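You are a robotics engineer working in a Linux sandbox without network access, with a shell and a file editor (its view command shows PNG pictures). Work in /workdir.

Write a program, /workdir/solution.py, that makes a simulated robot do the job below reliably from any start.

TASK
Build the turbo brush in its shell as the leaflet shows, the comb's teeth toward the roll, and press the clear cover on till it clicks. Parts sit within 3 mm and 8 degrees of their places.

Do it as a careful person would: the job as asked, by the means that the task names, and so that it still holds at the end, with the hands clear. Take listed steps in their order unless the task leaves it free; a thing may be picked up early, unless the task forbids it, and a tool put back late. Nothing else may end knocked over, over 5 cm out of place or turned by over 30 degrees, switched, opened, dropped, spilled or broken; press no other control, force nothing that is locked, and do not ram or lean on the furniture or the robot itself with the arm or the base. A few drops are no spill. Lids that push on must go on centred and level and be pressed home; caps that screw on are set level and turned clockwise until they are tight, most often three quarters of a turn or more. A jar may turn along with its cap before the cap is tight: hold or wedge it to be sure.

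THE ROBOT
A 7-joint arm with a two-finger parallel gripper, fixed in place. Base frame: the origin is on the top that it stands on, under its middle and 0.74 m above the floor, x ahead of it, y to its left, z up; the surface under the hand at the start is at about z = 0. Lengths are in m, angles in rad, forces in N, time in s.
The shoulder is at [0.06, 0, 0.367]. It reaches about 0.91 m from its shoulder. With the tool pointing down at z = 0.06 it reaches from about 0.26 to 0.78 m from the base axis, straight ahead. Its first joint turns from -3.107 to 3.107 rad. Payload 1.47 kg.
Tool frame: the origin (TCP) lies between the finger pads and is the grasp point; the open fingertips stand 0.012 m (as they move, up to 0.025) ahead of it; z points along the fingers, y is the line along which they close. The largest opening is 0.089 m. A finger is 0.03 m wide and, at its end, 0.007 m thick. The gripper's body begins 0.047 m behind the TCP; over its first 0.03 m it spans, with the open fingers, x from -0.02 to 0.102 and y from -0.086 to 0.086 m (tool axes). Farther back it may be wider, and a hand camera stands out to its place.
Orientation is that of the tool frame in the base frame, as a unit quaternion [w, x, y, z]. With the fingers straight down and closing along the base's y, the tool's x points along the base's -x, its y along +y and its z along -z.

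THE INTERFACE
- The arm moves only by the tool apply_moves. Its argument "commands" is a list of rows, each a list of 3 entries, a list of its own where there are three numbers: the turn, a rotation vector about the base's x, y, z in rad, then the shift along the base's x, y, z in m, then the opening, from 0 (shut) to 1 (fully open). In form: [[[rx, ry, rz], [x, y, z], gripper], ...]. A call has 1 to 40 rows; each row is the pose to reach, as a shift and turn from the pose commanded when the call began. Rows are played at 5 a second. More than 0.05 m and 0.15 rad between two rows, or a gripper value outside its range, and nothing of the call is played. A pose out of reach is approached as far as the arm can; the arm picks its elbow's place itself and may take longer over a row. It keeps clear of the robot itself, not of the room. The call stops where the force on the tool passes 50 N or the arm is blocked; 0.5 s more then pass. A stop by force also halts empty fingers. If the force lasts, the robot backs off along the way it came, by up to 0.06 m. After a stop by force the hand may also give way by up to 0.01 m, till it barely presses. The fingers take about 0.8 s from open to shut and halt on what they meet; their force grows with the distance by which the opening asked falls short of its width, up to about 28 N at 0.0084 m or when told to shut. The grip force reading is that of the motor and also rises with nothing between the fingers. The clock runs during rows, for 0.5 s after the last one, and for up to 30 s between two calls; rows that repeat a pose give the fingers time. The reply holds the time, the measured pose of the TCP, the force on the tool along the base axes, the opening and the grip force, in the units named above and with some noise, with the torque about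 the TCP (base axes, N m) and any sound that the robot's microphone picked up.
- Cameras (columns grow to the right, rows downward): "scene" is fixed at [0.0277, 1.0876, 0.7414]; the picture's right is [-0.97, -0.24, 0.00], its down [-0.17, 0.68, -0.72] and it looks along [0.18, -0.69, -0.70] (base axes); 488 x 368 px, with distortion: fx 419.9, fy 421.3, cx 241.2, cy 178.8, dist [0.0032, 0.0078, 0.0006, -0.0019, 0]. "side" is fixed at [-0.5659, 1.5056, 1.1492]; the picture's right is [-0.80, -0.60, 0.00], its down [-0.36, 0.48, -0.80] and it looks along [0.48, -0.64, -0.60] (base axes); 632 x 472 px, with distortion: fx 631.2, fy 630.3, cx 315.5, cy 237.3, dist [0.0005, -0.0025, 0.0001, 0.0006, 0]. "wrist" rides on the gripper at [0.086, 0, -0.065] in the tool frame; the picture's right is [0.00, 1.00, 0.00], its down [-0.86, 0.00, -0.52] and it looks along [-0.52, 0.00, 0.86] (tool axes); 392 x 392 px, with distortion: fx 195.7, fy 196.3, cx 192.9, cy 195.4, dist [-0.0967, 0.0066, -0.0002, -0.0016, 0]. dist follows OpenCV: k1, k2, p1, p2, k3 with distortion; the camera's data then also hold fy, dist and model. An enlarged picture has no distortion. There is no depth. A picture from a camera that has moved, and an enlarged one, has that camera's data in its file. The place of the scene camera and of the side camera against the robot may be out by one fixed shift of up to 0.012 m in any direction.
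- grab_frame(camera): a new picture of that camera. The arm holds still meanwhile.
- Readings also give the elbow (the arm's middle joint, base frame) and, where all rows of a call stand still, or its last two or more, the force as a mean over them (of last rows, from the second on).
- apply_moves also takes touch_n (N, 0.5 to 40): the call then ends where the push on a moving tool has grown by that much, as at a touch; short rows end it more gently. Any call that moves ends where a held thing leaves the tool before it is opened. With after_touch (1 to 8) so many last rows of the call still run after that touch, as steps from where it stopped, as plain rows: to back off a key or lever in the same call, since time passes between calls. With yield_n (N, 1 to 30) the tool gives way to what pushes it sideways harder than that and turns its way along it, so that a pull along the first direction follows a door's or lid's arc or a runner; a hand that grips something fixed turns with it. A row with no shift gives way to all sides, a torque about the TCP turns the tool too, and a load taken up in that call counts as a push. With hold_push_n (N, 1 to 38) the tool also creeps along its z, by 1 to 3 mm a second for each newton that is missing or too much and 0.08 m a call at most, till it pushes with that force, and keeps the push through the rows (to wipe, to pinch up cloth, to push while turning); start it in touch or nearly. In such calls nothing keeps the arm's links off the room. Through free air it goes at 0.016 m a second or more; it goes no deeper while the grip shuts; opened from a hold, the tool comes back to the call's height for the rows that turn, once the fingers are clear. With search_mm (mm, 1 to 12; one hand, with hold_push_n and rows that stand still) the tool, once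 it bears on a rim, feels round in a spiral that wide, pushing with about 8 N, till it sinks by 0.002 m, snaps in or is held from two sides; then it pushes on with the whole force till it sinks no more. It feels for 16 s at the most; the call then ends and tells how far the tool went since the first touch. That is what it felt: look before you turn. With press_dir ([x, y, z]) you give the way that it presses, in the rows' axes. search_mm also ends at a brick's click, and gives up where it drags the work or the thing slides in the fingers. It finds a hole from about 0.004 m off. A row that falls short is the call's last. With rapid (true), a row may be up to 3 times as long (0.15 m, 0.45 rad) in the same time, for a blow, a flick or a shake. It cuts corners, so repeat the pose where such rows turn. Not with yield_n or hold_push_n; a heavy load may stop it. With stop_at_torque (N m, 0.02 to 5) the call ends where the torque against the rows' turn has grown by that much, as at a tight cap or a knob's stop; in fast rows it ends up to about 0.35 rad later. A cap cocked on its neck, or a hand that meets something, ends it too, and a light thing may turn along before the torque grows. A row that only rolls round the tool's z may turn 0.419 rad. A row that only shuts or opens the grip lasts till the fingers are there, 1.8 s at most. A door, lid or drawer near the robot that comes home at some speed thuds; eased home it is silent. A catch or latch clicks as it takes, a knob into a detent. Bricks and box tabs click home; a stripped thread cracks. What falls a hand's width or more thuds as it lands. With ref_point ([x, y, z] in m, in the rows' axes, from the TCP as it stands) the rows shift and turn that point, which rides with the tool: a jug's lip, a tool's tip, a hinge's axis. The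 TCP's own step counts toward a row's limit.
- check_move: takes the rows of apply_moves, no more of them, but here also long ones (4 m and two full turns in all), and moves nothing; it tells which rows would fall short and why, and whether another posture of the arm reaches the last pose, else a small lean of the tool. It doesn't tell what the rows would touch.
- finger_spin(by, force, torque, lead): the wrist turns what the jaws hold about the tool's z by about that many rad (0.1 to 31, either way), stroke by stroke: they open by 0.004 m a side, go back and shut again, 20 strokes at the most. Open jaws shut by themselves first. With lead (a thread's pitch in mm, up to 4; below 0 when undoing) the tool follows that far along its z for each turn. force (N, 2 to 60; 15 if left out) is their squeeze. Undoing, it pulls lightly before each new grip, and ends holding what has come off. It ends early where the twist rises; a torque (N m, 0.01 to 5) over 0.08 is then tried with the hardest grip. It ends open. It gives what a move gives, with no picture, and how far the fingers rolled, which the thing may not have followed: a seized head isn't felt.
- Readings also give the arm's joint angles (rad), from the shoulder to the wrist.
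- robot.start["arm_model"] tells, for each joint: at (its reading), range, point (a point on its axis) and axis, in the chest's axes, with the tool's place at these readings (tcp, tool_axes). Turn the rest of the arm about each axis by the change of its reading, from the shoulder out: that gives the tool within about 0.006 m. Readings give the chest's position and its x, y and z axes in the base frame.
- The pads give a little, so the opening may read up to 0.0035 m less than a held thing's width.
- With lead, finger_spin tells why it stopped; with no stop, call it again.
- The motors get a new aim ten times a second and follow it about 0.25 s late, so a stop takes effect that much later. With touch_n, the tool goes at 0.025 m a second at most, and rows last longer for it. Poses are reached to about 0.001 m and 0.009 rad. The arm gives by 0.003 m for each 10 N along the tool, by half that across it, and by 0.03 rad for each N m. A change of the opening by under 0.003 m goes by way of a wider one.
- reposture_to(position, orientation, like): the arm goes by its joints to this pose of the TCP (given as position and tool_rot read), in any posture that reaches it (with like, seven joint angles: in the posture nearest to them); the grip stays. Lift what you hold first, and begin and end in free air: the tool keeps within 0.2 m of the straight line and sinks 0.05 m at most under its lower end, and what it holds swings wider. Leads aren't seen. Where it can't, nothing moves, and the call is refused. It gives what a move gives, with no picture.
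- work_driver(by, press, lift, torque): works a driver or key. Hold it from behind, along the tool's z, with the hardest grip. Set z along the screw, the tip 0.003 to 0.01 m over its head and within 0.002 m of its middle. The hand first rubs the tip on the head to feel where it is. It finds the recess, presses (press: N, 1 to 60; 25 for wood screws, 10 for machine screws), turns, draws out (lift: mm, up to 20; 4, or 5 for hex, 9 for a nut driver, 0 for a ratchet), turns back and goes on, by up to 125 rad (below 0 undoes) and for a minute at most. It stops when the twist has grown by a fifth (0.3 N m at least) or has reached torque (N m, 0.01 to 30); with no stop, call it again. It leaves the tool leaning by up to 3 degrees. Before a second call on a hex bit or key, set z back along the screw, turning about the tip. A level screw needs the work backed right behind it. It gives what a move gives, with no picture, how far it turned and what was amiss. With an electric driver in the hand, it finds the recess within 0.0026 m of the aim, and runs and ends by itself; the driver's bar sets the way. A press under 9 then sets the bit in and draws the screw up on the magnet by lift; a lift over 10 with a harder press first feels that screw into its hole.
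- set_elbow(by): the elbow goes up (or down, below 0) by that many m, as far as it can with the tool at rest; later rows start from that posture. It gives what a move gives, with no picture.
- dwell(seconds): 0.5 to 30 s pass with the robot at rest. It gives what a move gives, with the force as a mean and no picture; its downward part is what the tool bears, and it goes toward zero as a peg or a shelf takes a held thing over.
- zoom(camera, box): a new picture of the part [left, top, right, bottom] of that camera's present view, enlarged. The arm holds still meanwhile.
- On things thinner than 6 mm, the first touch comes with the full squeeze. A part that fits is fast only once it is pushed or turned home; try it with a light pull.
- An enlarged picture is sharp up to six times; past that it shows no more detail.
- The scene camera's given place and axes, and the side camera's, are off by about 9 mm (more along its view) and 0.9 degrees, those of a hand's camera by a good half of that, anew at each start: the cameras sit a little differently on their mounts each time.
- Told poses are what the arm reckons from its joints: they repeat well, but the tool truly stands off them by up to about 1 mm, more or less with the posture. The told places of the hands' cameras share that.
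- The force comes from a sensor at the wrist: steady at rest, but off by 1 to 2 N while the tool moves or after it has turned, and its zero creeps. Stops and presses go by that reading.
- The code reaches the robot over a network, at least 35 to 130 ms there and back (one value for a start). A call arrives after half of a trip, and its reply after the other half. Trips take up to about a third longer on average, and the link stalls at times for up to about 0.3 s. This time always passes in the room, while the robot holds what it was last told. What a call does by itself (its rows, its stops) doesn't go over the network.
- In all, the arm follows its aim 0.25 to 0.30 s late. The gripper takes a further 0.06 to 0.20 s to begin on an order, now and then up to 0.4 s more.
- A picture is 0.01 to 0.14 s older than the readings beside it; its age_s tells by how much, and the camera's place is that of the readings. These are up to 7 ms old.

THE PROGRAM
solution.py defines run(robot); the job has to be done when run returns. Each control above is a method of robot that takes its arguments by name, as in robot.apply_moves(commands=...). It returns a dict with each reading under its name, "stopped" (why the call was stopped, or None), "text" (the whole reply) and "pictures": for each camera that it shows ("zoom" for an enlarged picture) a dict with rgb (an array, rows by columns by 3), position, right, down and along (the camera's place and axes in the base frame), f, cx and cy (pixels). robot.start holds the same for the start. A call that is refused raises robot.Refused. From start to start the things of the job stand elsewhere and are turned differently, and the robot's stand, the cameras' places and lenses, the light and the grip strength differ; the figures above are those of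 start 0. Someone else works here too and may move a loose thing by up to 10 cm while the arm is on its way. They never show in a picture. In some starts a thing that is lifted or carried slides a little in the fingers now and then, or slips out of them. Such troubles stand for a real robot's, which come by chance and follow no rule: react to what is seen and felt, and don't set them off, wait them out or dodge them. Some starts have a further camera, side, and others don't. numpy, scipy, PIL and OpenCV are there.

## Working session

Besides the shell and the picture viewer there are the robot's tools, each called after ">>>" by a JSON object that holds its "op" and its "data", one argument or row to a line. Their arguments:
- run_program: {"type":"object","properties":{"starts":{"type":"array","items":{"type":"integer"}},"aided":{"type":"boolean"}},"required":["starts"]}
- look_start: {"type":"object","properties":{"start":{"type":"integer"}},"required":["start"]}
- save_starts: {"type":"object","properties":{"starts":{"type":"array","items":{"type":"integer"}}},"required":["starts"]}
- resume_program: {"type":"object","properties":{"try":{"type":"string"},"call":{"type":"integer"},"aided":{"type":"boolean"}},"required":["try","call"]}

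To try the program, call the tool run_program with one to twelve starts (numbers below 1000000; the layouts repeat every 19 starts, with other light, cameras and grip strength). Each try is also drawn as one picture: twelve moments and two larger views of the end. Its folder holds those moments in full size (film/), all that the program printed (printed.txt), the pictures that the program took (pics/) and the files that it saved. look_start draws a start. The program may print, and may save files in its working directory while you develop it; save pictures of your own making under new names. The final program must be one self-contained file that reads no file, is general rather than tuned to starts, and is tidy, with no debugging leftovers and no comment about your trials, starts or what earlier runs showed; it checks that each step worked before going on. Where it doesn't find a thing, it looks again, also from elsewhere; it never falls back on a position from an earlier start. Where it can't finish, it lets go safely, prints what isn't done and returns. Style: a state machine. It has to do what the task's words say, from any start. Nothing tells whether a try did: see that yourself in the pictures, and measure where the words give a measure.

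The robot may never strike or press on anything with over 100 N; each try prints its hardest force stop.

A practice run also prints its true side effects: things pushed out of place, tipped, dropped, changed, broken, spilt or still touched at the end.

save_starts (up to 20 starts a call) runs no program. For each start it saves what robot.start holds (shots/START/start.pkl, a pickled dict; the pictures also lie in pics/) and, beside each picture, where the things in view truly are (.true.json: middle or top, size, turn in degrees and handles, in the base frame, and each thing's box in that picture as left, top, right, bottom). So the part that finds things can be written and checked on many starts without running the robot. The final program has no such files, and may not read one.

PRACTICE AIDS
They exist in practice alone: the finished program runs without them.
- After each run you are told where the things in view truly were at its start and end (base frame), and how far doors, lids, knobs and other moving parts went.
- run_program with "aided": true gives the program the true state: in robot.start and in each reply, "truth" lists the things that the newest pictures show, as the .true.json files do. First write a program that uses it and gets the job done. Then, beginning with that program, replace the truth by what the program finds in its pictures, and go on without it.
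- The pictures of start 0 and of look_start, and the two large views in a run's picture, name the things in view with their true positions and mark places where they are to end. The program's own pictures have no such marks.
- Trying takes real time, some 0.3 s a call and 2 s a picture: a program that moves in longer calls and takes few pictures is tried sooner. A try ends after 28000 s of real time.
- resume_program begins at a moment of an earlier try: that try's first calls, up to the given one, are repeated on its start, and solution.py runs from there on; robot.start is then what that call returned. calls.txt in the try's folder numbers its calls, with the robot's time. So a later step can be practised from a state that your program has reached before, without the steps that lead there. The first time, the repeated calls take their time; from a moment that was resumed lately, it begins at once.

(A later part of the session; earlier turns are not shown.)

```bash
cd /workdir/dev; cat src/60_scene.py
```

```text
# ---------------------------------------------------------------------------------------------
# The table: what stands on it, where to look from, and how to get there
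# ---------------------------------------------------------------------------------------------

TRAVEL_HEIGHT = 70.0
SIGHT = 20.0  # the hand camera sees past the fingers at this angle to them
CONVINCING = 0.45
TABLE_GRID = box(range(-450, 451, 10), range(-270, 221, 10), [0])


class Scene:
    def __init__(self, arm):
        self.arm, self.parts = arm, make_parts()
        self.large = [Body(STAND, np.eye(4))]
        self.shell, self.boards, self.panoramas, self.clutter = None, [], [], None

    def small(self, but=None):
        """The bodies that lie on the table."""
        bodies = [self.shell, *self.boards] + [part.body for part in self.parts if part is not but]
        return [body for body in bodies if body and not body.held]

    def others(self, but=None):
        return self.small(but) + self.large[:1]

    def site(self, part, pose, landmark=None):
        return Site(self.arm, part, pose, self.small(part), self.large, landmark)

    def seat(self, part):
        return self.shell.pose @ part.seat

    def goal(self, part):
        """The pose in which the part is let go."""
        return shift(z=part.release) @ self.seat(part)

    def is_on_shell(self, body):
        return bool(np.all(np.abs(carry(inverse(self.shell.pose), body.middle)[:2]) < 95))

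    def outline_of_hand(self):
        """Points of the hand and of what it holds, in the tool frame."""
        loads = [part.body.corners for part in self.parts if part.body and part.body.held]
        return np.vstack([hand_points(np.eye(4), self.arm.gap), *loads])

    def travel(self, pose, joints):
        """Takes the tool to the pose. If the robot won't swing that way, the tool goes between two
        places with more room, at last in a posture of the robot's own choice."""
        arm = self.arm
        if self._swing(pose, joints):
            return
        arm.glide(self._doorway(arm.aim, arm.joints)[0], short=90)
        door, there = self._doorway(pose, joints)
        open_line = is_clear(np.linspace(arm.tool[:3, 3], door[:3, 3], 20), self.large, 90)
        if not (self._swing(door, there) or open_line and arm.swing(door)):
            arm.barred.append(pose)
            raise NoWay('there is no free way for the arm')
        arm.glide(pose)

    def _doorway(self, pose, joints):
        """A pose and joint angles with more room, a straight stretch higher up and nearer to the middle of the reach."""
        radial = (pose[:3, 3] - self.arm.pivots[1]) * (1, 1, 0)
        outward = unit(radial) * np.clip(480 - np.linalg.norm(radial), -90, 90)
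        upward = (0, 0, np.clip(250 - pose[2, 3], 0, 90))
        for step in outward + upward, upward, outward:
            door = shift(*step) @ pose
            there = self.arm.solve(door, joints)
            if there is not None and self._is_free(self._steps(joints, there)):
                return door, there
        return pose, joints

    def _swing(self, pose, joints):
        """Swings the arm to the pose, well over the table and wide of the large things; tells whether it got there."""
        for share in (0, 0.06, 0.13, 0.25, 0.5, 1):
            ends = [self.arm.joints, joints]
            tucked = [angles + share * ([angles[0], -0.2, 0, 2.0, angles[4], 1.0 * np.sign(angles[5]), angles[6]] - angles)
                      for angles in ends]
            stages = [ends[0], *tucked[:2 * bool(share)], ends[1]]
            if self._is_free(np.vstack([self._steps(*leg) for leg in zip(stages, stages[1:])])):
                stops = [stop for leg in zip(stages, stages[1:]) for stop in self._stops(*leg)][:-1]
                if all(self.arm.swing(self.arm.forward(stop)[0], stop) for stop in stops) and self.arm.swing(pose, joints):
                    return True
                if share > 0.1:
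                    break
        return False

    @staticmethod
    def _steps(start, end):
        return np.linspace(start, end, int(np.abs(end - start).max() / 0.06) + 3)

    def _is_free(self, path):
        outline = self.outline_of_hand()
        points = np.array([carry(self.arm.forward(joints)[0], outline) for joints in path])
        forearm = np.array([self.arm.forearm(joints) for joints in path])
        heights = points[..., 2].min(1) - TRAVEL_HEIGHT
        rooms = [body.distance(cloud.reshape(-1, 3)).reshape(len(path), -1).min(1) - margin
                 for body in self.large for cloud, margin in ((points, 20), (forearm, 60))]
        return all(room.min() > min(0, room[0] - 1, room[-1] - 1) for room in [heights, *rooms])

    def _stops(self, start, end):
        """Cuts a swing into pieces that stay near their straight lines, as the robot demands."""
        track = np.array([self.arm.forward(joints)[0][:3, 3] for joints in self._steps(start, end)])
        bulge = np.linalg.norm(track - np.linspace(track[0], track[-1], len(track)), axis=1).max()
        if bulge < 140 and track[:, 2].min() > track[[0, -1], 2].min() - 30:
            return [end]
        return self._stops(start, (start + end) / 2) + self._stops((start + end) / 2, end)

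    def view_pose(self, target, distance, yaw, slant):
        """The tool's pose from which the camera looks at the target, slant degrees off straight down."""
        pose = turn('z', yaw) @ turn('y', SIGHT - slant) @ POINTING_DOWN
        pose[:3, 3] = target - carry(pose, self.arm.mount[:3, 3] + carry(turn('y', -SIGHT), (0, 0, distance)))
        return pose

    def look_at(self, target, distance, used, slant=25, yaws=range(0, 360, 30)):
        """Takes the camera to where it sees the target, if it can from another side than those used, and notes that side."""
        options = []
        for yaw, steeper, farther in itertools.product(yaws, (0, 17), (0, 70)):
            pose = self.view_pose(target, distance + farther, yaw, slant + steeper)
            eye, hand = carry(pose, self.arm.mount[:3, 3]), hand_points(pose, self.arm.gap)
            sameness = sum(max(0, 100 - abs((yaw - other + 180) % 360 - 180)) for other in used)
            in_sight = is_clear(np.linspace(eye, target, 30), [body for body in self.large if body.model is not ROOM], 0)
            if in_sight and hand[:, 2].min() > CARRY_HEIGHT and is_clear(hand, self.large, 25):
                options.append((sameness / 15 + steeper / 10 + farther / 40, yaw, pose))
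        reachable = []
        for cost, yaw, pose in sorted(options, key=lambda option: option[0]):
            joints = self.arm.solve(pose, has_room=lambda forearm: is_clear(forearm, self.large, 60)) if len(reachable) < 8 else None
            if joints is not None:
                effort = 0.4 * np.abs(joints - self.arm.joints).max() + 5 * max(0, 0.3 - self.arm.slack(joints))
                reachable.append((cost + effort, yaw, pose, joints))
        for _, yaw, pose, joints in sorted(reachable, key=lambda option: option[0]):
            with contextlib.suppress(NoWay):
                self.travel(pose, joints)
                used.append(yaw)
                return True
        return False

    def pictures_of(self, points, distances, used):
        """Pictures of the points, from a new side at each of the distances."""
        middle = (points.min(0) + points.max(0)) / 2
        return [self.arm.picture_of(points) for distance in distances if self.look_at(middle, distance, used)]

    def register(self, views):
        """Corrects the places of the pictures by what they show of the shell."""
        for view in views:
            back = inverse(drift_of(self.shell, view, self.others()))
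            view.told, view.tool = back @ view.told, back @ view.tool

    def find_large_things(self):
        """The leaflet leans behind the shell, before the wall."""
        guesses = [Body(LEAFLET, self.shell.pose @ shift(x, y)) for x in range(-80, 81, 4) for y in range(304, 337, 4)]
        leaflet = max(guesses, key=lambda guess: edge_support(guess, self.panoramas))
        refine([leaflet], self.panoramas, [], 8, ON_LEVEL)
        self.large[1:] = [leaflet, Body(ROOM, self.shell.pose)]

    def find_small_things(self):
        """Searches the panoramas for the parts that aren't in place yet, and for the boards that they come on."""
        loose = [part for part in self.parts if not part.seated]
        self.boards = []
        for part in loose:
            part.body = None
        for part in sorted(loose, key=lambda part: ['green', 'orange', 'red', 'purple', 'grey', 'brass'].index(part.model.main_colour)):
            hiding = self.large[:2] + [other.body for other in self.parts if other.body]
            body, score = search(part.model, part.rests, self.panoramas, self.shell.middle, 520, hiding + [self.shell], hiding)
            part.body = body if score > 0.25 else None
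        first, second = self.parts[:2]
        if first in loose and second in loose and second.body and (not first.body or self.is_on_shell(second.body)):
            first.body, second.body = second.body, first.body
        for model in COMB_BOARD, AXLE_BOARD:
            known = self.large[:2] + self.small()
            body, score = search(model, [np.eye(4)], self.panoramas, self.shell.middle, 520, known, known, level=True)
            self.boards += [body] * (score > 0.35)
        self.find_clutter()

    def find_clutter(self):
        """Notes the points of the table that aren't seen to be bare, although none of the parts lies there."""
        spots = carry(self.shell.pose, TABLE_GRID)
        bare, seen = np.zeros(len(spots)), np.full(len(spots), 0.2)
        for view in self.panoramas:
            visible = view.sees(spots, self.large[:1])
            bare += visible * sample(view.colours['table'], view.project(spots[None])[0])[0] / 255
            seen += visible
        clear_of_parts = np.min([part.body.distance(spots + (0, 0, 5)) for part in self.parts if part.body], axis=0, initial=99) > 20
        self.clutter = np.vstack([spots[(bare / seen < 0.35) & clear_of_parts], self.shell.middle])

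    def bare_spots(self, part):
        """Three poses on the table, well inside its edges, where there is room for the part and the arm reaches it well."""
        spots = carry(self.shell.pose, TABLE_GRID)
        room = np.min([KDTree(self.clutter).query(spots)[0]] + [body.distance(spots + (0, 0, 5)) for body in self.small(part)], axis=0)
        elbow_room = np.min([body.distance(spots + (0, 0, 80)) for body in self.large], axis=0)
        room = np.minimum(room, elbow_room - 60) - 0.8 * part.model.radius
        inside = np.all(np.abs(TABLE_GRID[:, :2]) < (390, 215), axis=1)
        awkward = np.abs(np.linalg.norm(spots[:, :2] - self.arm.pivots[1, :2], axis=1) - 530)
        merit = np.minimum(room, 70) / 20 - 10 * (room < 10) + np.minimum(elbow_room, 250) / 200 + 5 * inside - (awkward / 130) ** 2
        for _ in range(3):
            best = spots[np.argmax(merit)]
            merit -= 4 * (np.linalg.norm(spots - best, axis=1) < 110)
            yield shift(*best) @ turn('z', np.degrees(np.arctan2(*(best - self.arm.pivots[1])[1::-1])))

    def table_sites(self, part, rests):
        """For each bare spot, a list of sites with the part in one of these poses, turned this way and that; but not as it lies now."""
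        def is_new(pose):
            distance, angle = part.model.apart(pose, part.body.pose)
            return part.body.held or distance > 40 or angle > 25

        spots = ([spot @ turn('z', yaw) @ rest for rest in rests for yaw in (45, 135, 225, 315)] for spot in self.bare_spots(part))
        return [[self.site(part, pose) for pose in poses if is_new(pose)] for poses in spots]

    def stops(self, part):
        """Lists of sites where the part can wait for another grip. The comb may also wait flat with its
        edges free: on the holders of its board, on the forks of the turbine or on the cover's handle."""
        lists, cover = self.table_sites(part, part.stable), self.parts[-1].body
        if part.model is not COMB:
            return lists
        props = [(board, shift(z=23.5)) for board in self.boards if board.model is COMB_BOARD] + [(self.shell, shift(-11.4, 11, 43.5))]
        flat = [turn('z', yaw) @ turn('x', face) @ shift(z=-15) for yaw in (0, 180) for face in (90, -90)]
        sites = [self.site(part, prop.pose @ top @ pose, prop) for prop, top in props for pose in flat]
        sites += [self.site(part, cover.pose @ shift(0, -4, 58) @ turn('z', yaw) @ on_table(COMB, pose), cover)
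                  for yaw in (90, 45, 135, 0) for pose in flat if cover]
        return [sites + lists[0]]

    def dumps(self, part, *poses):
        """Sites in the open for a part that stays about as it is in one of the poses."""
        return sum(self.table_sites(part, [*poses, *part.stable]), [])

    def slides(self, part):
        """A few sites with more room to which the part can be drawn along the ground, the best first."""
        points, others = carry(part.body.pose, thinned(part.model.cloud, 200)), self.small(part)
        cloud = np.vstack([carry(body.pose, body.model.cloud) for body in others] + [self.clutter + (0, 0, 5)])
        obstacles = KDTree(cloud[cloud[:, 2] > points[:, 2].min() + 2, :2])

        def overlap(step):
            return max(0, -min(body.distance(points + step).min() for body in others))

        def merit(step):
            room = obstacles.query((points + step)[:, :2])[0].min()
            elbow_room = min(body.distance(points[::20] + step + (0, 0, 80)).min() for body in self.large)
            overreach = np.linalg.norm((part.body.middle + step - self.arm.pivots[1])[:2]) - 650
            return min(room, 25) + min(elbow_room, 100) / 3 - max(overreach, 0) / 3 - np.linalg.norm(step) / 15

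        most, found = overlap(np.zeros(3)) + 0.7, []
        for direction in range(0, 360, 20):
            steps = [carry(turn('z', direction), (length, 0, 0)) for length in range(4, 81, 4)]
            found.append(max(itertools.takewhile(lambda step: overlap(step) < most, steps), key=merit, default=np.zeros(3)))
        found = [step for step in found if merit(step) > merit(np.zeros(3)) + 3]
        return [self.site(part, shift(*step) @ part.body.pose) for step in sorted(found, key=merit)[:-5:-1]]
```

```bash
cd /workdir/dev; cat src/70_job.py; cat dbg.py mk.sh mkr.sh
```

```text
# ---------------------------------------------------------------------------------------------
# The job
# ---------------------------------------------------------------------------------------------

State = enum.Enum('State', 'FIND_SHELL CALIBRATE SURVEY LOOK PLAN DRAG PICK CARRY SET_DOWN PRESS LET_GO REVIEW RECOVER PARK DONE')
MOST_SETBACKS = 30
MOST_PICKS = 14
PRESSES = (15, 25, 35)
NUDGES = ((0, 0), (0.5, 0), (-0.5, 0), (0, 0.6), (0, -0.6), (1, 0), (-1, 0), (0, 1.2), (0, -1.2), (1.6, 0), (-1.6, 0))
SLIPS = ([((x, 0, z), 0) for x, z in ((0, 0), (0, 2.5), (2.5, 0), (-2.5, 0), (0, 5), (5, 0), (-5, 0))]
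         + [((0, 0, 0), side * angle) for angle in (5, 11, 18, 27, 38) for side in (-1, 1)])


class Job:
    """The state machine. Each state is a method that gives the next state, or raises a Setback."""

    def __init__(self, robot):
        self.arm = Arm(robot)
        self.scene = Scene(self.arm)
        self.cover = self.scene.parts[-1]
        self.shell_views, self.sides_used, self.shunned, self.nudges = [], [], [], []
        self.move = self.stance = self.comb_pose = None
        self.reviewed, self.press_again = True, False
        self.setbacks, self.tries, self.presses, self.picks = 0, 0, 0, collections.Counter()

    @property
    def part(self):
        """The part whose turn it is."""
        return next((part for part in self.scene.parts if not part.seated), None)

    @property
    def to_seat(self):
        """Whether the present move ends in the part's seat, rather than at a stop on the way."""
        return np.allclose(self.move.site.pose, self.scene.goal(self.part))

    def run(self):
        state = State.FIND_SHELL
        while state is not State.DONE:
            try:
                state = getattr(self, state.name.lower())()
            except Setback as setback:
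                print(f'{state.name}: {setback}')
                self.setbacks += 1
                state = State.RECOVER if self.setbacks < MOST_SETBACKS + 8 else State.DONE
        missing = [part.name for part in self.scene.parts if not part.seated]
        print('Not in place: ' + ', '.join(missing) if missing else 'The brush is built and its cover is on.')

    def find_shell(self):
        arm, scene = self.arm, self.scene
        ahead = np.degrees(np.arctan2(arm.tool[1, 3], arm.tool[0, 3]))
        arm.move(shift(z=max(0, 370 - arm.tool[2, 3])) @ arm.tool)
        for bearing in sorted(range(-80, 81, 40), key=lambda bearing: abs(bearing - ahead)):
            target = carry(turn('z', bearing), (450, 0, 0))
            if scene.look_at(target, 480, [], slant=20, yaws=(bearing - 25, bearing + 25)):
                views = [arm.panorama()]
                arm.optics.table = table_colour(views)
                shell, _ = search(SHELL_ON_BOARD, [np.eye(4)], views, target, 450, scene.large[:1], scene.large[:1], level=True)
                if shell and likeness(settle(Body(shell.model, shell.pose), views, scene.large[:1], reach=8), views, scene.large[:1]) > 0.53:
                    scene.shell, self.shell_views = shell, views
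                    scene.large[1:] = [Body(LEAFLET, shell.pose @ shift(x, 315)) for x in (-60, 60)] + [Body(ROOM, shell.pose)]
                    return State.CALIBRATE
        raise Setback('the shell is not to be seen')

    def calibrate(self):
        """Fits the shell's place and the hand camera's true place together, in pictures from near and far."""
        scene, shell = self.scene, self.scene.shell
        close = scene.pictures_of(shell.corners, (330, 230, 330, 230, 230), [])
        self.fit_camera(close, (20, 8, 3))
        if len(close) < 3 or edge_support(shell, close) < 0.5:
            scene.shell, self.arm.optics.error = None, np.eye(4)
            raise Setback('the pictures of the shell do not agree')
        self.take_panoramas()
        self.fit_camera(scene.panoramas, (8, 3))
        scene.find_large_things()
        scene.find_small_things()
        return State.LOOK

    def fit_camera(self, views, reaches):
        self.shell_views += views
        for reach in reaches:
            refine([self.scene.shell], self.shell_views, self.scene.large[:1], reach, (8, 8, 0.02, 0.02, 0.02, 2), (4, 4, 10, 1, 1, 1))

    def take_panoramas(self):
        """Pictures along the table, each time from other places."""
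        scene = self.scene
        scene.panoramas, across = [], 20 - 130 * np.sin(len(self.sides_used) / 2)
        for x in (-240, -80, 80, 240):
            used = self.sides_used[-1:] + self.sides_used[-4:-3]
            if scene.look_at(carry(scene.shell.pose, (x, across, 0)), 450, used, slant=10):
                scene.panoramas.append(self.arm.panorama())
            self.sides_used += used[-1:]
        if len(scene.panoramas) < 2:
            raise Setback('the table cannot be seen')
        self.arm.optics.table = table_colour(scene.panoramas)

    def survey(self):
        self.take_panoramas()
        self.scene.find_small_things()
        return State.LOOK

    def look(self):
        """Finds the part's exact pose in close pictures from two sides, or from four if those leave doubt."""
        scene, part = self.scene, self.part
        if not part.body:
            raise Setback(f'the {part.name} is not to be seen')
        if not self.reviewed and not scene.is_on_shell(part.body):
            return State.REVIEW
        body, part.body = part.body, None
        views, used, others = [], [], scene.others()
        for distances in (220, 220), (250, 250):
            more = scene.pictures_of(np.vstack([body.corners, body.middle + box(*[(-24, 24)] * 3)]), distances, used)
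            if scene.is_on_shell(body):
                scene.register(more)
            views += more
            body = locate(body, part.rests, views, others)
            if likeness(body, views, others) > 0.68:
                break
        if likeness(body, views, others) < CONVINCING:
            raise Setback(f'the {part.name} is not where it was')
        part.body = rested(body)
        if part.model is COMB:
            self.keep_top_edge(part.body)
        beside = [other for other in scene.site(part, body.pose).beside if other is not scene.shell]
        refine(beside, views, [body, scene.shell], 2.5, (1, 1, 0.3, 0.2, 0.2, 1))
        if not self.is_in_place(part) or part is self.cover and 'snap' not in self.arm.heard and self.presses < len(PRESSES):
            return State.PLAN
        part.seated, self.shunned = True, []
        if self.part is self.cover:
            self.reviewed, self.arm.heard = False, ''
        return State.LOOK if self.part else State.PARK

    def keep_top_edge(self, comb):
        """The comb looks the same upside down. If it has fallen flat, its ends most likely point about as they did before."""
        before = self.scene.shell.pose if self.comb_pose is None else self.comb_pose
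        self.comb_pose = comb.pose = max(comb.pose @ COMB.alike, key=lambda pose: pose[:3, 0] @ before[:3, 0] + 1.6 * pose[2, 2])

    def is_in_place(self, part, tolerance=2.2):
        distance, angle = part.model.apart(part.body.pose, self.scene.seat(part))
        return distance < tolerance and angle < 6.5

    def plan(self):
        scene, part = self.scene, self.part
        self.picks[part.name] += 1
        if self.picks[part.name] > MOST_PICKS:
            return State.PARK
        self.press_again = part is self.cover and self.is_in_place(part, 4.5) and self.presses < len(PRESSES)
        for _ in range(12):
            move = next(filter(None, self.moves()), None)
            if not move:
                break
            ends = move.pick, move.site.stance(move.grip.shut)
            if all(self.arm.reaches(pose) for stance in ends for pose in (stance.tool, stance.loaded.hover, stance.empty.hover)):
                self.move, self.tries = move, 0
                return State.PICK if move.grip.width else State.DRAG
        raise Setback(f'there is no way to grip the {part.name}')

    def moves(self):
        """Moves for the part (or None for each that proves impossible), the best kinds first: toward its seat, out into
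        the open, along the ground, and in a rough grip. Grips that have failed come last."""
        scene, part = self.scene, self.part
        start, stop_lists = scene.site(part, part.body.pose), scene.stops(part)
        goal = scene.site(part, scene.goal(part), scene.shell)
        for shunned in (self.shunned, [])[:1 + bool(self.shunned)]:
            for count, stops in itertools.product((1, 2), stop_lists):
                yield route(start, goal, stops, count, shunned=shunned)[0]
            dumps = scene.dumps(part, on_table(part.model, start.pose))
            for holds, sites in (part.grips, dumps), (presses(part.body), scene.slides(part)), (rough_grips(part.body), dumps):
                yield from (best_move(start, site, holds, shunned=shunned) for site in sites)

    def drag(self):
        """Draws the part along the ground under the fingertips."""
        arm, part, stance = self.arm, self.part, self.move.pick
        arm.set_gap(0)
        self.shunned.append(stance.tool)
        self.scene.travel(stance.empty.hover, stance.empty.joints)
        arm.glide(stance.empty.near)
        if not arm.move(shift(z=1) @ stance.tool, shift(z=-12) @ stance.tool, pace=1.5, touch_n=3):
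            raise Setback(f'the fingers did not meet the {part.name}')
        arm.move(shift(z=-1.5) @ arm.aim)
        start = arm.tool
        arm.move(self.move.site.pose @ inverse(part.body.pose) @ arm.aim, pace=3, touch_n=12)
        part.body = Body(part.model, arm.tool @ inverse(start) @ part.body.pose)
        self.back_off(along_fingers=True)
        return State.LOOK

    def pick(self):
        arm, scene, part, stance, grip = self.arm, self.scene, self.part, self.move.pick, self.move.grip
        body, others = part.body, scene.others(part)
        on_body = inverse(body.pose) @ stance.tool
        arm.set_gap(stance.opening)
        self.shunned.append(stance.tool)
        scene.travel(stance.empty.hover, stance.empty.joints)
        arm.glide(stance.empty.near)
        view = arm.picture_of(body.corners, 1.5)
        refine([body], [view], others, 1.5, (0.4, 0.4, 0.3, 0.5, 0.5, 0.5))
        if edge_support(body, [view], others) < 0.5:
            refine([body], [view], others, 4.0, (0.8, 0.8, 0.4, 0.5, 0.5, 0.5))
        if edge_support(body, [view], others) < 0.4:
            raise Setback(f'the {part.name} is no longer where it was')
        target = arm.tool @ inverse(view.tool) @ body.pose @ on_body
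        arm.glide(target, pace=5, short=1.8)
        if grip.feel:
            arm.move(target @ shift(z=grip.feel), pace=0.5, touch_n=2)
        arm.set_gap(0)
        if not grip.fits(arm.gap):
            arm.set_gap(max(stance.opening, arm.gap + 4))
            raise Setback(f'the fingers did not close on the {part.name} as they should')
        across, _, along = carry(inverse(arm.tool), target[:3, 3])
        part.body = Body(part.model, shift(across, 0, along) @ inverse(grip.shut.pose), held=True)
        if self.press_again:
            self.stance = stance
            return State.PRESS
        arm.glide(shift(z=25) @ target, pace=5, force=12)
        self.check_hold()
        self.shunned.pop()
        arm.glide(stance.loaded.hover, force=12)
        return State.CARRY

    def check_hold(self):
        if self.arm.gap < 1:
            raise Setback(f'the {self.part.name} has slipped out')

    def look_in_hand(self):
        """Finds how the part sits between the fingers now: it may have slid or turned along them."""
        arm, part, others = self.arm, self.part, self.scene.others()
        view = arm.picture_of(carry(arm.tool, part.body.corners), 1.3)
        self.check_hold()
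        before, best = part.body.pose, 0.0
        for slide, angle in SLIPS:
            if best < 0.5 or abs(angle) < 10 and part.model is not COMB:
                trial = Body(part.model, shift(*slide) @ PADS @ turn('y', angle) @ inverse(PADS) @ before, held=True)
                refine([trial], [view], others, 2.5, IN_HAND)
                score = edge_support(trial, [view], others)
                if score > max(best + 0.05, 0.35):
                    part.body, best = trial, score
        if not best and self.to_seat:
            raise Setback(f'the {part.name} sits strangely in the fingers')
        return view

    def stance_for_load(self, site):
        """The stance at the site for the part as it is held now, or None."""
        planned, body = self.move.grip.shut, self.part.body
        grip = Grip(inverse(body.pose), min(planned.width, self.arm.gap + 0.5))
        as_planned = max(body.model.apart(body.pose, inverse(planned.pose))) < 2.5
        return site.stance(grip, 0) or site.stance(grip, -0.8) or site.stance(grip, -2) or as_planned and site.stance(planned)

    def carry(self):
        self.look_in_hand()
        self.stance = self.stance_for_load(self.move.site)
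        if not self.stance:
            raise Setback(f'the {self.part.name} cannot be set down there as it is held')
        self.scene.travel(self.stance.loaded.hover, self.stance.loaded.joints)
        self.check_hold()
        self.arm.glide(shift(z=22) @ self.stance.tool)
        self.nudges = list(NUDGES[::3] if self.part.model is COMB else NUDGES)
        return State.SET_DOWN

    def set_down(self):
        """Lowers the part by what one picture shows of it and of its place. Where it catches, it is tried a little aside."""
        arm, part, place, landmark = self.arm, self.part, self.stance.place, self.move.site.landmark
        view = self.look_in_hand()
        drift = arm.tool @ inverse(view.tool) @ drift_of(landmark, view, [part.body] + self.scene.small()) if landmark else np.eye(4)
        nudge = shift(*place[:3, 0] * self.nudges[0][0] + np.cross((0, 0, 1), place[:3, 0]) * self.nudges.pop(0)[1])
        goal = nudge @ drift @ part.model.nearest_alike(place, arm.tool @ part.body.pose) @ inverse(part.body.pose)
        if not self.to_seat:
            arm.move(shift(z=16) @ goal, shift(z=-8) @ goal, pace=2, touch_n=2.5)
            self.check_hold()
            return State.LET_GO
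        if part.model is COMB:
            goal = self.feel_for_holder(goal)
        else:
            arm.glide(shift(z=19) @ goal, pace=3)
        arm.move(shift(z=0 if part.release else -2) @ goal, pace=2, touch_n=3)
        self.check_hold()
        short = arm.tool[2, 3] - goal[2, 3]
        if part is self.cover and short < 4:
            return State.PRESS
        if part.model is COMB and short < 5:
            return State.LET_GO
        if short < 2:
            self.look_in_hand()
            distance, angle = part.model.apart(arm.tool @ part.body.pose, drift @ place)
            if distance < 2 and angle < 4:
                return State.LET_GO
        if not self.nudges:
            self.tries += 2 if part.model is COMB else 1
            raise Setback(f'the {part.name} does not go in')
        arm.move(shift(z=22 - short) @ arm.aim, pace=4)
        return State.SET_DOWN

    def feel_for_holder(self, goal):
        """The camera sees the held comb only edge-on. So one end dips into its holder and feels for the wall; that corrects the goal."""
        arm, held = self.arm, self.part.body.pose
        side = np.sign(held[0, 0])
        corner = goal @ held @ shift(49.8 * side)

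        def dipped(outward, up, angle=6):
            return corner @ shift(side * outward, 0, up) @ turn('y', side * angle) @ inverse(corner) @ goal

        arm.glide(dipped(-2.5, 19), pace=3)
        if not arm.move(dipped(-2.5, 7), pace=2, touch_n=3) and arm.move(dipped(3.5, 7), pace=0.7, touch_n=2):
            outward = side * corner[:3, 0] @ (arm.tool - dipped(0, 7))[:3, 3]
            goal = dipped(outward, 0, 0)
            arm.move(shift(z=6) @ goal, pace=1, touch_n=3)
        return goal

    def press(self):
        self.arm.push(PRESSES[self.presses % len(PRESSES)])
        self.presses += 1
        return State.LET_GO

    def let_go(self):
        arm, part, stance = self.arm, self.part, self.stance
        correction, lies = arm.tool @ inverse(stance.tool), arm.tool @ part.body.pose
        arm.set_gap(max(stance.opening, arm.gap + 3.5))
        part.body = Body(part.model, shift(z=-part.release) @ stance.place if self.to_seat else lies)
        if part.model is COMB:
            self.comb_pose = part.body.pose
        arm.move(correction @ stance.empty.near, pace=5)
        arm.move(stance.empty.hover)
        return State.LOOK

    def review(self):
        """Makes sure that the parts in the shell still sit in their places: after a mishap, and before the cover goes on."""
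        scene, seated = self.scene, [part for part in self.scene.parts if part.seated]
        views = scene.pictures_of(carry(scene.shell.pose, SHELL.corners), (230, 230, 230) if seated else (), [])
        scene.register(views)
        for part in seated:
            refine([part.body], views, scene.others(part), 2.5, (1, 1, 1, 3, 3, 3))
            part.seated = self.is_in_place(part) and likeness(part.body, views, scene.others(part)) > 0.35
        self.reviewed = True
        return State.LOOK

    def recover(self):
        """Backs off. A held part gets two more tries and is then put aside; a lost one is searched for."""
        arm, scene, part = self.arm, self.scene, self.part
        if not scene.shell:
            return State.FIND_SHELL if self.setbacks < 3 else State.PARK
        if part and part.body and part.body.held:
            self.reviewed = False
            arm.wait()
            if arm.gap < 1:
                part.body = None
                arm.set_gap(4)
        holding = part and part.body and part.body.held
        self.back_off(along_fingers=not holding)
        if not holding:
            if not part or self.setbacks >= MOST_SETBACKS:
                return State.PARK
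            return State.LOOK if part.body else State.SURVEY
        self.tries += 1
        if self.tries <= 2 and self.setbacks < MOST_SETBACKS:
            return State.CARRY
        as_it_is, hanging = (on_table(part.model, tool @ part.body.pose) for tool in (arm.tool, POINTING_DOWN))
        site = next(filter(self.stance_for_load, scene.dumps(part, as_it_is, shift(z=6) @ hanging)), None)
        if site and self.tries <= 5:
            self.move = self.move._replace(site=site)
            return State.CARRY
        self.put_down_anyhow()
        return State.RECOVER

    def put_down_anyhow(self):
        """Lowers the held part till it touches, over a bare spot if the arm gets to one, and opens the fingers."""
        arm, scene = self.arm, self.scene
        for spot, yaw in itertools.product(scene.bare_spots(self.part), (0, 180)):
            pose = spot @ shift(z=200) @ turn('z', yaw) @ POINTING_DOWN
            joints = arm.solve(pose)
            with contextlib.suppress(Setback):
                if joints is not None:
                    scene.travel(pose, joints)
                    break
        arm.move(shift(z=-arm.tool[2, 3]) @ arm.tool, pace=5, touch_n=3)
        arm.set_gap(arm.gap + 10)
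        self.part.body = None

    def back_off(self, along_fingers):
        arm = self.arm
        if along_fingers and carry(arm.tool, self.scene.outline_of_hand())[:, 2].min() < TRAVEL_HEIGHT:
            arm.move(arm.tool @ shift(z=-30), pace=5, touch_n=15)
        rise = CARRY_HEIGHT - carry(arm.tool, self.scene.outline_of_hand())[:, 2].min()
        if rise > 0:
            arm.move(shift(z=rise) @ arm.tool, pace=5, touch_n=15)

    def park(self):
        self.back_off(along_fingers=True)
        self.arm.move(self.arm.tool @ shift(z=-60), touch_n=15)
        return State.DONE


def run(robot):
    Job(robot).run()


# ------------------------------------------------------------------ dev only
import time as _time, pickle as _pickle, traceback as _tb, builtins as _bi, sys as _sys, os as _os
np.set_printoptions(suppress=True, precision=2, linewidth=220)
_J = [None]; _PANS = [None]; _N = [0]; _T0 = _time.time(); _F = [None]
DROPS = {}; FALLS = {}
def _rel(pose):
    sh = _J[0].scene.shell
    p = pose if sh is None else inverse(sh.pose) @ pose
    return untwist(p) * [1, 1, 1, 57.3, 57.3, 57.3]
def _log(*a):
    for f in _F: _bi.print(f'[{_N[0]} t{_J[0].arm.reading["time"]:.0f} r{_time.time()-_T0:.0f}]', *a, file=f, flush=True)
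def print(*a):
    _log('!!', *a, _S[:] or ''); _S.clear(); _Q.append(f'{_N[0]} {str(a[0])[:44]}')
_Q = []
class _Robot:
    def __init__(s, r): s._r = r; s.start = r.start; s.Refused = r.Refused; s.truth = None
    def __getattr__(s, name):
        f = getattr(s._r, name)
        def g(**k):
            _N[0] += 1
            try: r = f(**k)
            except s.Refused as e:
                _log('    refused', name, str(e)[:200], _J[0].arm.joints, np.array(k.get('like', 0)), _J[0].arm.tool[:3, 3].round(), 1e3 * np.array(k.get('position', 0))); raise
            if 'truth' in r: s.truth = r['truth']
            if name in ('apply_moves', 'reposture_to') and _J[0] and (VERBOSE or r['stopped'] or 'heard' in r['text']):
                sh = _J[0].scene.shell; P = np.eye(4) if sh is None else inverse(sh.pose)
                _log('   ', name[:5], {a: b for a, b in k.items() if a not in ('commands', 'position', 'orientation', 'like', 'press_dir')}, carry(P, 1e3 * np.array(r['position'])), 'F', P[:3, :3] @ r['force'], 'T', P[:3, :3] @ r['wrist_torque'], round(r['finger_gap'] * 1e3, 1), (r['stopped'] or '')[:70], [l for l in r['text'].splitlines() if l.startswith('heard')] or '')
            return r
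        return g
VERBOSE = False
def _wrap_state(name):
    f = getattr(Job, name)
    def g(self):
        global VERBOSE
        VERBOSE = name in _VERB
        if name in ('look', 'survey', 'plan'): _pickle.dump(_snapshot(self), open(f'job{_N[0]}.pkl', 'wb'))
        p = self.part; t0 = _time.process_time()
        if name == 'set_down' and DROPS.get(p.name) is not None:
            off = DROPS.pop(p.name); _log('practice drop', off); sh = self.scene.shell.pose
            self.arm.move(shift(z=40) @ self.arm.aim, shift(*sh[:3, :3] @ off[:3]) @ shift(z=40) @ self.arm.aim @ turn('x', (*off, 0, 0)[3]) @ turn('y', (*off, 0, 0)[4]))
            self.arm.set_gap(self.arm.gap + 25); self.arm.set_gap(0)
        if name == 'carry' and FALLS.get(p.name) and self.to_seat:
            FALLS[p.name] -= 1; rng = np.random.default_rng(int(abs(self.arm.tool[0, 3]) * 100) + _N[0])
            step = (self.move.site.stance(self.move.grip.shut).loaded.hover - self.arm.tool)[:3, 3] * (1, 1, 0) * rng.uniform(0.05, 1) + np.r_[rng.normal(0, 10, 2), rng.uniform(0, 25)]
            self.arm.move(shift(*step) @ self.arm.aim @ turn('x', rng.normal(0, 10)) @ turn('y', rng.normal(0, 6)), touch_n=10)
            _log('practice drop at', _rel(self.arm.tool @ p.body.pose).round()); self.arm.set_gap(self.arm.gap + 12); self.arm.set_gap(0)
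        try: r = f(self)
        except Setback:
            _S.append(f'gap {self.arm.gap:.1f} q {self.arm.joints}'); raise
        extra = ''
        if name == 'calibrate': extra = f'shell {untwist(self.scene.shell.pose)*[1,1,1,57.3,57.3,57.3]} err {untwist(self.arm.optics.error)*[1,1,1,1e3,1e3,1e3]} '
        if name in ('survey', 'calibrate'): extra += ' '.join(f'{q.name[-5:]} {_rel(q.body.pose)[:3].round() if q.body else None}' for q in self.scene.parts if not q.seated) + f' boards {[_rel(b.pose)[:2].round() for b in self.scene.boards]}'
        if name == 'look' and p.body: extra = f'{_rel(p.body.pose)} off seat {np.round(p.model.apart(p.body.pose, self.scene.seat(p)), 1)}'
        if name == 'review': extra = ' '.join(str(np.round(q.model.apart(q.body.pose, self.scene.seat(q)), 1)) + '-+'[q.seated] for q in self.scene.parts[:-1] if q.body)
        if name == 'pick': extra = f'gap {self.arm.gap:.1f}'
        if name == 'plan' and self.move and r in (State.PICK, State.DRAG):
            m = self.move; extra = f'cost {m.cost:.1f} w {m.grip.width:.1f}{" rough" * m.grip.rough} seat {self.to_seat} grip {untwist(m.grip.pose)[:3]} lean {np.degrees(np.arccos(-0.99999*m.pick.tool[2,2])):.0f} {np.degrees(np.arccos(-0.99999*m.site.stance(m.grip.shut).tool[2,2])):.0f} to {_rel(m.site.pose)[:3].round()}'
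        _log(name.upper(), p.name[-12:] if p else '', extra, _S[:] or '', '->', r.name, f'cpu {_time.process_time()-t0:.0f}'); _S.clear()
        return r
    setattr(Job, name, g)
_VERB = ('set_down', 'press', 'drag'); _S = []
def _snapshot(j):
    return dict(pans=_PANS[0], mount=j.arm.mount, err=j.arm.optics.error, table=j.arm.optics.table, shell=j.scene.shell.pose, large=[b.pose for b in j.scene.large], boards=[(b.model is COMB_BOARD, b.pose) for b in j.scene.boards], parts=[(p.seated, p.body and p.body.pose) for p in j.scene.parts], shunned=list(j.shunned))
for _s in State:
    if _s is not State.DONE: _wrap_state(_s.name.lower())
_K = [0]
def _overlay(tag, view, bodies, others=()):
    k = 2 if view.size[0] < 600 else 1
    im = cv2.resize((255 * (view.image[..., ::-1] / 255) ** 0.7).astype(np.uint8), None, fx=k, fy=k, interpolation=cv2.INTER_CUBIC)
    for n, b in enumerate(bodies):
        for u, v in (view.edges_of(b, [o for o in [*bodies, *others] if o is not b])[1] + 0.5) * k - 0.5:
            cv2.circle(im, (int(u * 16), int(v * 16)), 14, [(0, 0, 255), (0, 255, 0), (255, 0, 255), (0, 255, 255), (255, 255, 0)][n % 5], -1, cv2.LINE_AA, 4)
    _K[0] += 1; cv2.imwrite(f'o{_N[0]:03d}_{_K[0]}_{tag}.jpg', im)
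_like = likeness; _depth = [0]
def _top(f, tag):
    def g(*a, **k):
        _depth[0] += 1
        try: r = f(*a, **k)
        finally: _depth[0] -= 1
        if not _depth[0]:
            body, sc, views = (r[0], r[1], a[2]) if tag == 'search' else (r, _like(r, a[2], a[3]), a[2]) if tag == 'locate' else (a[0], r, a[1])
            if tag == 'like' and _sys._getframe(1).f_code.co_name == 'look': return r
            _S.append(f'{tag[:3]} {sc:.2f}')
            if body and views and views[0].size[0] < 600:
                for v in views: _overlay(tag, v, [body])
        return r
    return g
likeness, search, locate = _top(likeness, 'like'), _top(search, 'search'), _top(locate, 'locate')
_lih = Job.look_in_hand
def _lih2(self):
    before = self.part.body.pose; _last = []
    po = self.arm.picture_of
    self.arm.picture_of = lambda *a: (_last.append(po(*a)), _last[-1])[1]
    try: return _lih(self)
    finally:
        del self.arm.picture_of
        b = self.part.body
        _S.append(f'hand {_es(b, _last, self.scene.others()):.2f} {(untwist(inverse(PADS) @ b.pose @ inverse(before) @ PADS) * [1,1,1,57.3,57.3,57.3]).round(1)}')
        _overlay('hand', _last[0], [b], self.scene.others())
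_es = edge_support
def _es2(body, views, others=()):
    r = _es(body, views, others)
    if _sys._getframe(1).f_code.co_name == 'pick': _S.append(f'edge {r:.2f}'); _overlay('pick', views[0], [body], others)
    return r
edge_support = _es2
Job.look_in_hand = _lih2
_dof = drift_of
def drift_of(landmark, view, others):
    r = _dof(landmark, view, others)
    _S.append(f'drift {carry(r, landmark.middle) - landmark.middle} {_es(Body(landmark.model, r @ landmark.pose), [view], [o for o in others if o is not landmark]):.2f}')
    return r
_fst = Scene.find_small_things
def _fst2(self):
    _fst(self)
    _PANS[0] = f'/workdir/dev/pans/{_os.getpid()}_{int(_time.time()*1000)}.pkl'
    _pickle.dump([(v.told, v.focal, v.middle, v.image.astype(np.uint8), v.tool) for v in self.panoramas], open(_PANS[0], 'wb'))
    for v in self.panoramas: _overlay('survey', v, self.small() + self.large[1:2])
Scene.find_small_things = _fst2
RESUME = None
def run(robot):
    r = _Robot(robot)
    _F[:] = [open('log.txt', 'w')]
    if RESUME:
        import glob
        d = glob.glob(f'/workdir/runs/{RESUME[0]}*')[0]
        r.start = _pickle.load(open(d + '/start.pkl', 'rb'))
    else:
        _pickle.dump({k: robot.start[k] for k in ('arm_model', 'chest position')}, open('start.pkl', 'wb'))
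    j = Job(r); _J[0] = j
    if RESUME:
        z = _pickle.load(open(f'{d}/job{RESUME[1]}.pkl', 'rb')); sc = j.scene; _N[0] += RESUME[1]
        _pickle.dump(r.start, open('start.pkl', 'wb'))
        j.arm.optics.error, j.arm.optics.table, j.arm.mount = z['err'], z['table'], z['mount']; j.arm.opening = j.arm.gap
        sc.shell = Body(SHELL_ON_BOARD, z['shell']); sc.large = [Body(m, p) for m, p in zip((STAND, LEAFLET, ROOM), z['large'])]
        sc.boards = [Body(COMB_BOARD if c else AXLE_BOARD, p) for c, p in z['boards']]
        for q, (st, pose) in zip(sc.parts, z['parts']): q.seated, q.body = st, None if pose is None else Body(q.model, pose)
        for told, focal, middle, rgb, tool in _pickle.load(open(z['pans'], 'rb')):
            v = View(dict(rgb=rgb, f=focal, cx=middle[0], cy=middle[1], position=told[:3, 3] / 1e3, right=told[:3, 0], down=told[:3, 1], along=told[:3, 2]), j.arm.optics, tool, Body(hand_model(89), np.eye(4), True))
            sc.panoramas.append(v)
        _PANS[0] = z['pans']; sc.find_clutter()
        j.find_shell = lambda: State[RESUME[2]] if len(RESUME) > 2 else State.LOOK
    try: j.run()
    except Exception:
        _log(_tb.format_exc()); raise
    _bi.print(len(_Q) - 1, 'setbacks;', _Q[-1])
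#!/bin/bash
# mk.sh [dbg.py [RESUME-tuple]]
cd /workdir/dev; cat src/*.py $1 > ../solution.py
[ -n "$2" ] && sed -i "s/^RESUME = None/RESUME = $2/" ../solution.py
python -c "import ast;ast.parse(open('/workdir/solution.py').read())" && wc -l ../solution.py
#!/bin/bash
# mkr.sh "FALLS dict" n_seated_to_stop
cd /workdir/dev; ./mk.sh dbg.py; cat >> ../solution.py <<EOT
FALLS.update($1)
_look0 = Job.look
def _look1(self):
    if sum(p.seated for p in self.scene.parts) >= $2: return State.DONE
    return _look0(self)
Job.look = _look1
EOT
```

```bash
cd /workdir/dev; sleep 420; cat cmp.py; cat t_plan.py; wc -l /tmp/p_new_*; python cmp.py | tail -30
```

```text
import re,sys
def load(t):
    d={}
    for x in 'ab':
        for l in open(f'/tmp/p_{t}_{x}.txt'):
            if l.startswith('=='): n=int(l.split()[1])
            else: d[n,l.split()[0]]=l.strip()
    return d
o,n=load('ref'),load('new'); cost=lambda l:sum(map(float,re.findall(r'[ \[][gc](\d+\.\d)',l)))
for k in n:
    if abs(cost(o[k])-cost(n[k]))>0.6 or 'NONE' in n[k] or o[k].count('STOP')!=n[k].count('STOP'): print(k[0],o[k][:150],'\n  ',n[k][:150])
print(len(n),max(int(x) for l in n.values() for x in re.findall(r'(\d+)s',l)),sum(int(x) for l in n.values() for x in re.findall(r'(\d+)s',l))/19)
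from devlib import *
KEY={'first bearing block':'block1','second bearing block':'block2','comb':'comb','brush roll':'roll','gear':'gear','turbine':'turbine','hose neck':'neck','cover':'cover'}
def desc(site,g):
    s=site.stance(g); return f'lean {np.degrees(np.arccos(-s.tool[2,2])):.0f} c{s.cost:.1f} op{(s.opening-g.width)/2:.1f}'
def mkjob(n):
    W=world(n); j=Job(FakeRobot(n)); j.arm.mount=MOUNT; sc=j.scene; S=W['shell'].pose
    sc.shell=Body(SHELL_ON_BOARD,S); sc.large=[W['stand'],W['leaflet'],Body(ROOM,S)]; sc.boards=[W['comb board'],W['axle board']]
    for p in sc.parts: p.body=W[KEY[p.name]]
    sc.panoramas=survey(n)[0]; sc.find_clutter()
    return j
def plan_out(j,legs=4):
    sc=j.scene; part=j.part; line=''; ok=False
    for leg in range(legs):
        t0=time.time(); m=next(filter(None,j.moves()),None)
        if not m: line+=f' | NONE {time.time()-t0:.0f}s'; break
        j.move=m; seat=j.to_seat; s=m.pick
        line+=f' | w{m.grip.width:.0f}{"R"*m.grip.rough} g{m.grip.cost:.1f} [lean {np.degrees(np.arccos(-s.tool[2,2])):.0f} c{s.cost:.1f} op{(s.opening-m.grip.width)/2:.1f}] -> {"seat" if seat else "STOP"+str(carry(inverse(sc.shell.pose),m.site.pose[:3,3]).round())} [{desc(m.site,m.grip.shut)}] {time.time()-t0:.0f}s'
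        part.body=Body(part.model,m.site.pose)
        if seat: ok=True; break
    part.body=Body(part.model,sc.seat(part)); part.seated=True
    return ok,line
if __name__=='__main__':
  for n in map(int,sys.argv[1:]):
    j=mkjob(n); out=f'== {n}\n'
    while j.part:
        k=KEY[j.part.name]; r=np.hypot(*(j.part.body.middle[:2]-(60,0))); ok,line=plan_out(j)
        out+=f'  {k:8s} r{r:.0f}'+line+'\n'
    print(out,end='',flush=True)
   90 /tmp/p_new_a.txt
   81 /tmp/p_new_b.txt
  171 total
1 gear     r801 | w38 g2.7 [lean 41 c1.7 op2.0] -> seat [lean 22 c1.7 op3.5] 16s 
   gear     r801 | w38 g2.7 [lean 41 c2.5 op2.0] -> seat [lean 22 c1.7 op3.5] 14s
152 53 39.473684210526315
```

```bash
cd /workdir/dev; ./mk.sh dbg.py; cat sm.sh lq.sh x6.py; df -h /workdir | tail -1; du -sh /workdir/runs /workdir/dev/pans
```

```text
1987 ../solution.py
#!/bin/bash
# sm.sh RUN : one-line story per try
for f in /workdir/runs/$1*/log.txt; do python - $f <<'EOT'
import sys,re
out=[]
for l in open(sys.argv[1]):
    m=re.match(r'\[(\d+) t(\d+) r\d+\] (.*)',l)
    if not m:
        if 'Error' in l: out.append('CRASH '+l.strip())
        continue
    n,_,t=m.groups()
    if t.startswith('practice drop'): out.append(f'\n   DROP{n}')
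    elif t.startswith('PLAN') and 'cost' in t:
        w=re.search(r' w ([\d.]+)( rough)? seat (\w+)',t); out.append(f"{t.split(' cost')[0].split()[-1][:4]}{float(w[1]):.0f}{'R'*bool(w[2])}{'*'*(w[3]=='True')}")
    elif t.startswith('!!'): out.append(f"[{n} {re.sub(r'(the|first|second|bearing) ','',t[3:].split(' [')[0])[:42]}]")
print(sys.argv[1].split('/')[-2],' '.join(out))
EOT
done
#!/bin/bash
# quiet log
W=${W:-220} /workdir/dev/lg.sh "$@" | grep -v "apply {touch_n: 5.0}.*[0-9] $\|LET_GO.*LOOK\|apply {} " | sed 's/drift [^]]*\] [0-9.]*,* *//g; s/ it found no way there; nothing moved//; s/ r[0-9]*\]/]/'
# coverage: x6.py seed part_index cases layouts...
from t_plan import *

def landing(j,rng,k):
    sc=j.scene; p=sc.parts[k]; a,b=p.body.middle,sc.seat(p)[:3,3]; others=sc.small(p)
    while True:
        rest=on_table(p.model,p.rests[rng.integers(1,3) if p.model is COMB else rng.integers(len(p.rests))])
        xy=a+(b-a)*rng.uniform(0,1)**0.7+rng.normal(0,35,3); xy[2]=0
        pose=shift(*xy)@turn('z',rng.uniform(0,360))@rest; pts=carry(pose,p.model.cloud)
        for z in (0,8.6,9,13):
            q=pts+(0,0,z+0.2)
            if is_clear(q,others+sc.large,0) and all(p.model.distance(carry(inverse(shift(z=z+0.2)@pose),carry(o.pose,o.model.cloud))).min()>0 for o in others):
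                low=q[q[:,2]<z+1]-(0,0,0.8)
                if z==0 or (np.min([o.distance(low) for o in others],0)<0.3).mean()>0.8: return shift(z=z)@pose
                break
def setup(n,seed,k,case):
    j=mkjob(n); sc=j.scene
    for p in sc.parts[:k]: p.body=Body(p.model,sc.seat(p)); p.seated=True
    p=j.part; p.body=Body(p.model,landing(j,np.random.default_rng([seed,n,k,case]),k)); sc.find_clutter(); return j
if __name__=='__main__':
  seed,k,cases=map(int,sys.argv[1:4])
  for n in map(int,sys.argv[4:]):
    for case in range(cases):
        j=setup(n,seed,k,case); sc=j.scene; p=j.part
        head=f'{n} {case} {carry(inverse(sc.shell.pose),p.body.middle).round()} up{p.body.pose[2,:3].round(1)} r{np.hypot(*(p.body.middle[:2]-(60,0))):.0f}'
        t0=time.time(); ok,line=plan_out(j,6)
        print('ok ' if ok else 'BAD',head,' '.join(x.split()[0] for x in line.split('|')[1:]),f'{time.time()-t0:.0f}s',flush=True)
/dev/vda        252G  6.1G   76G   8% /
3.2G	/workdir/runs
1.4G	/workdir/dev/pans
```

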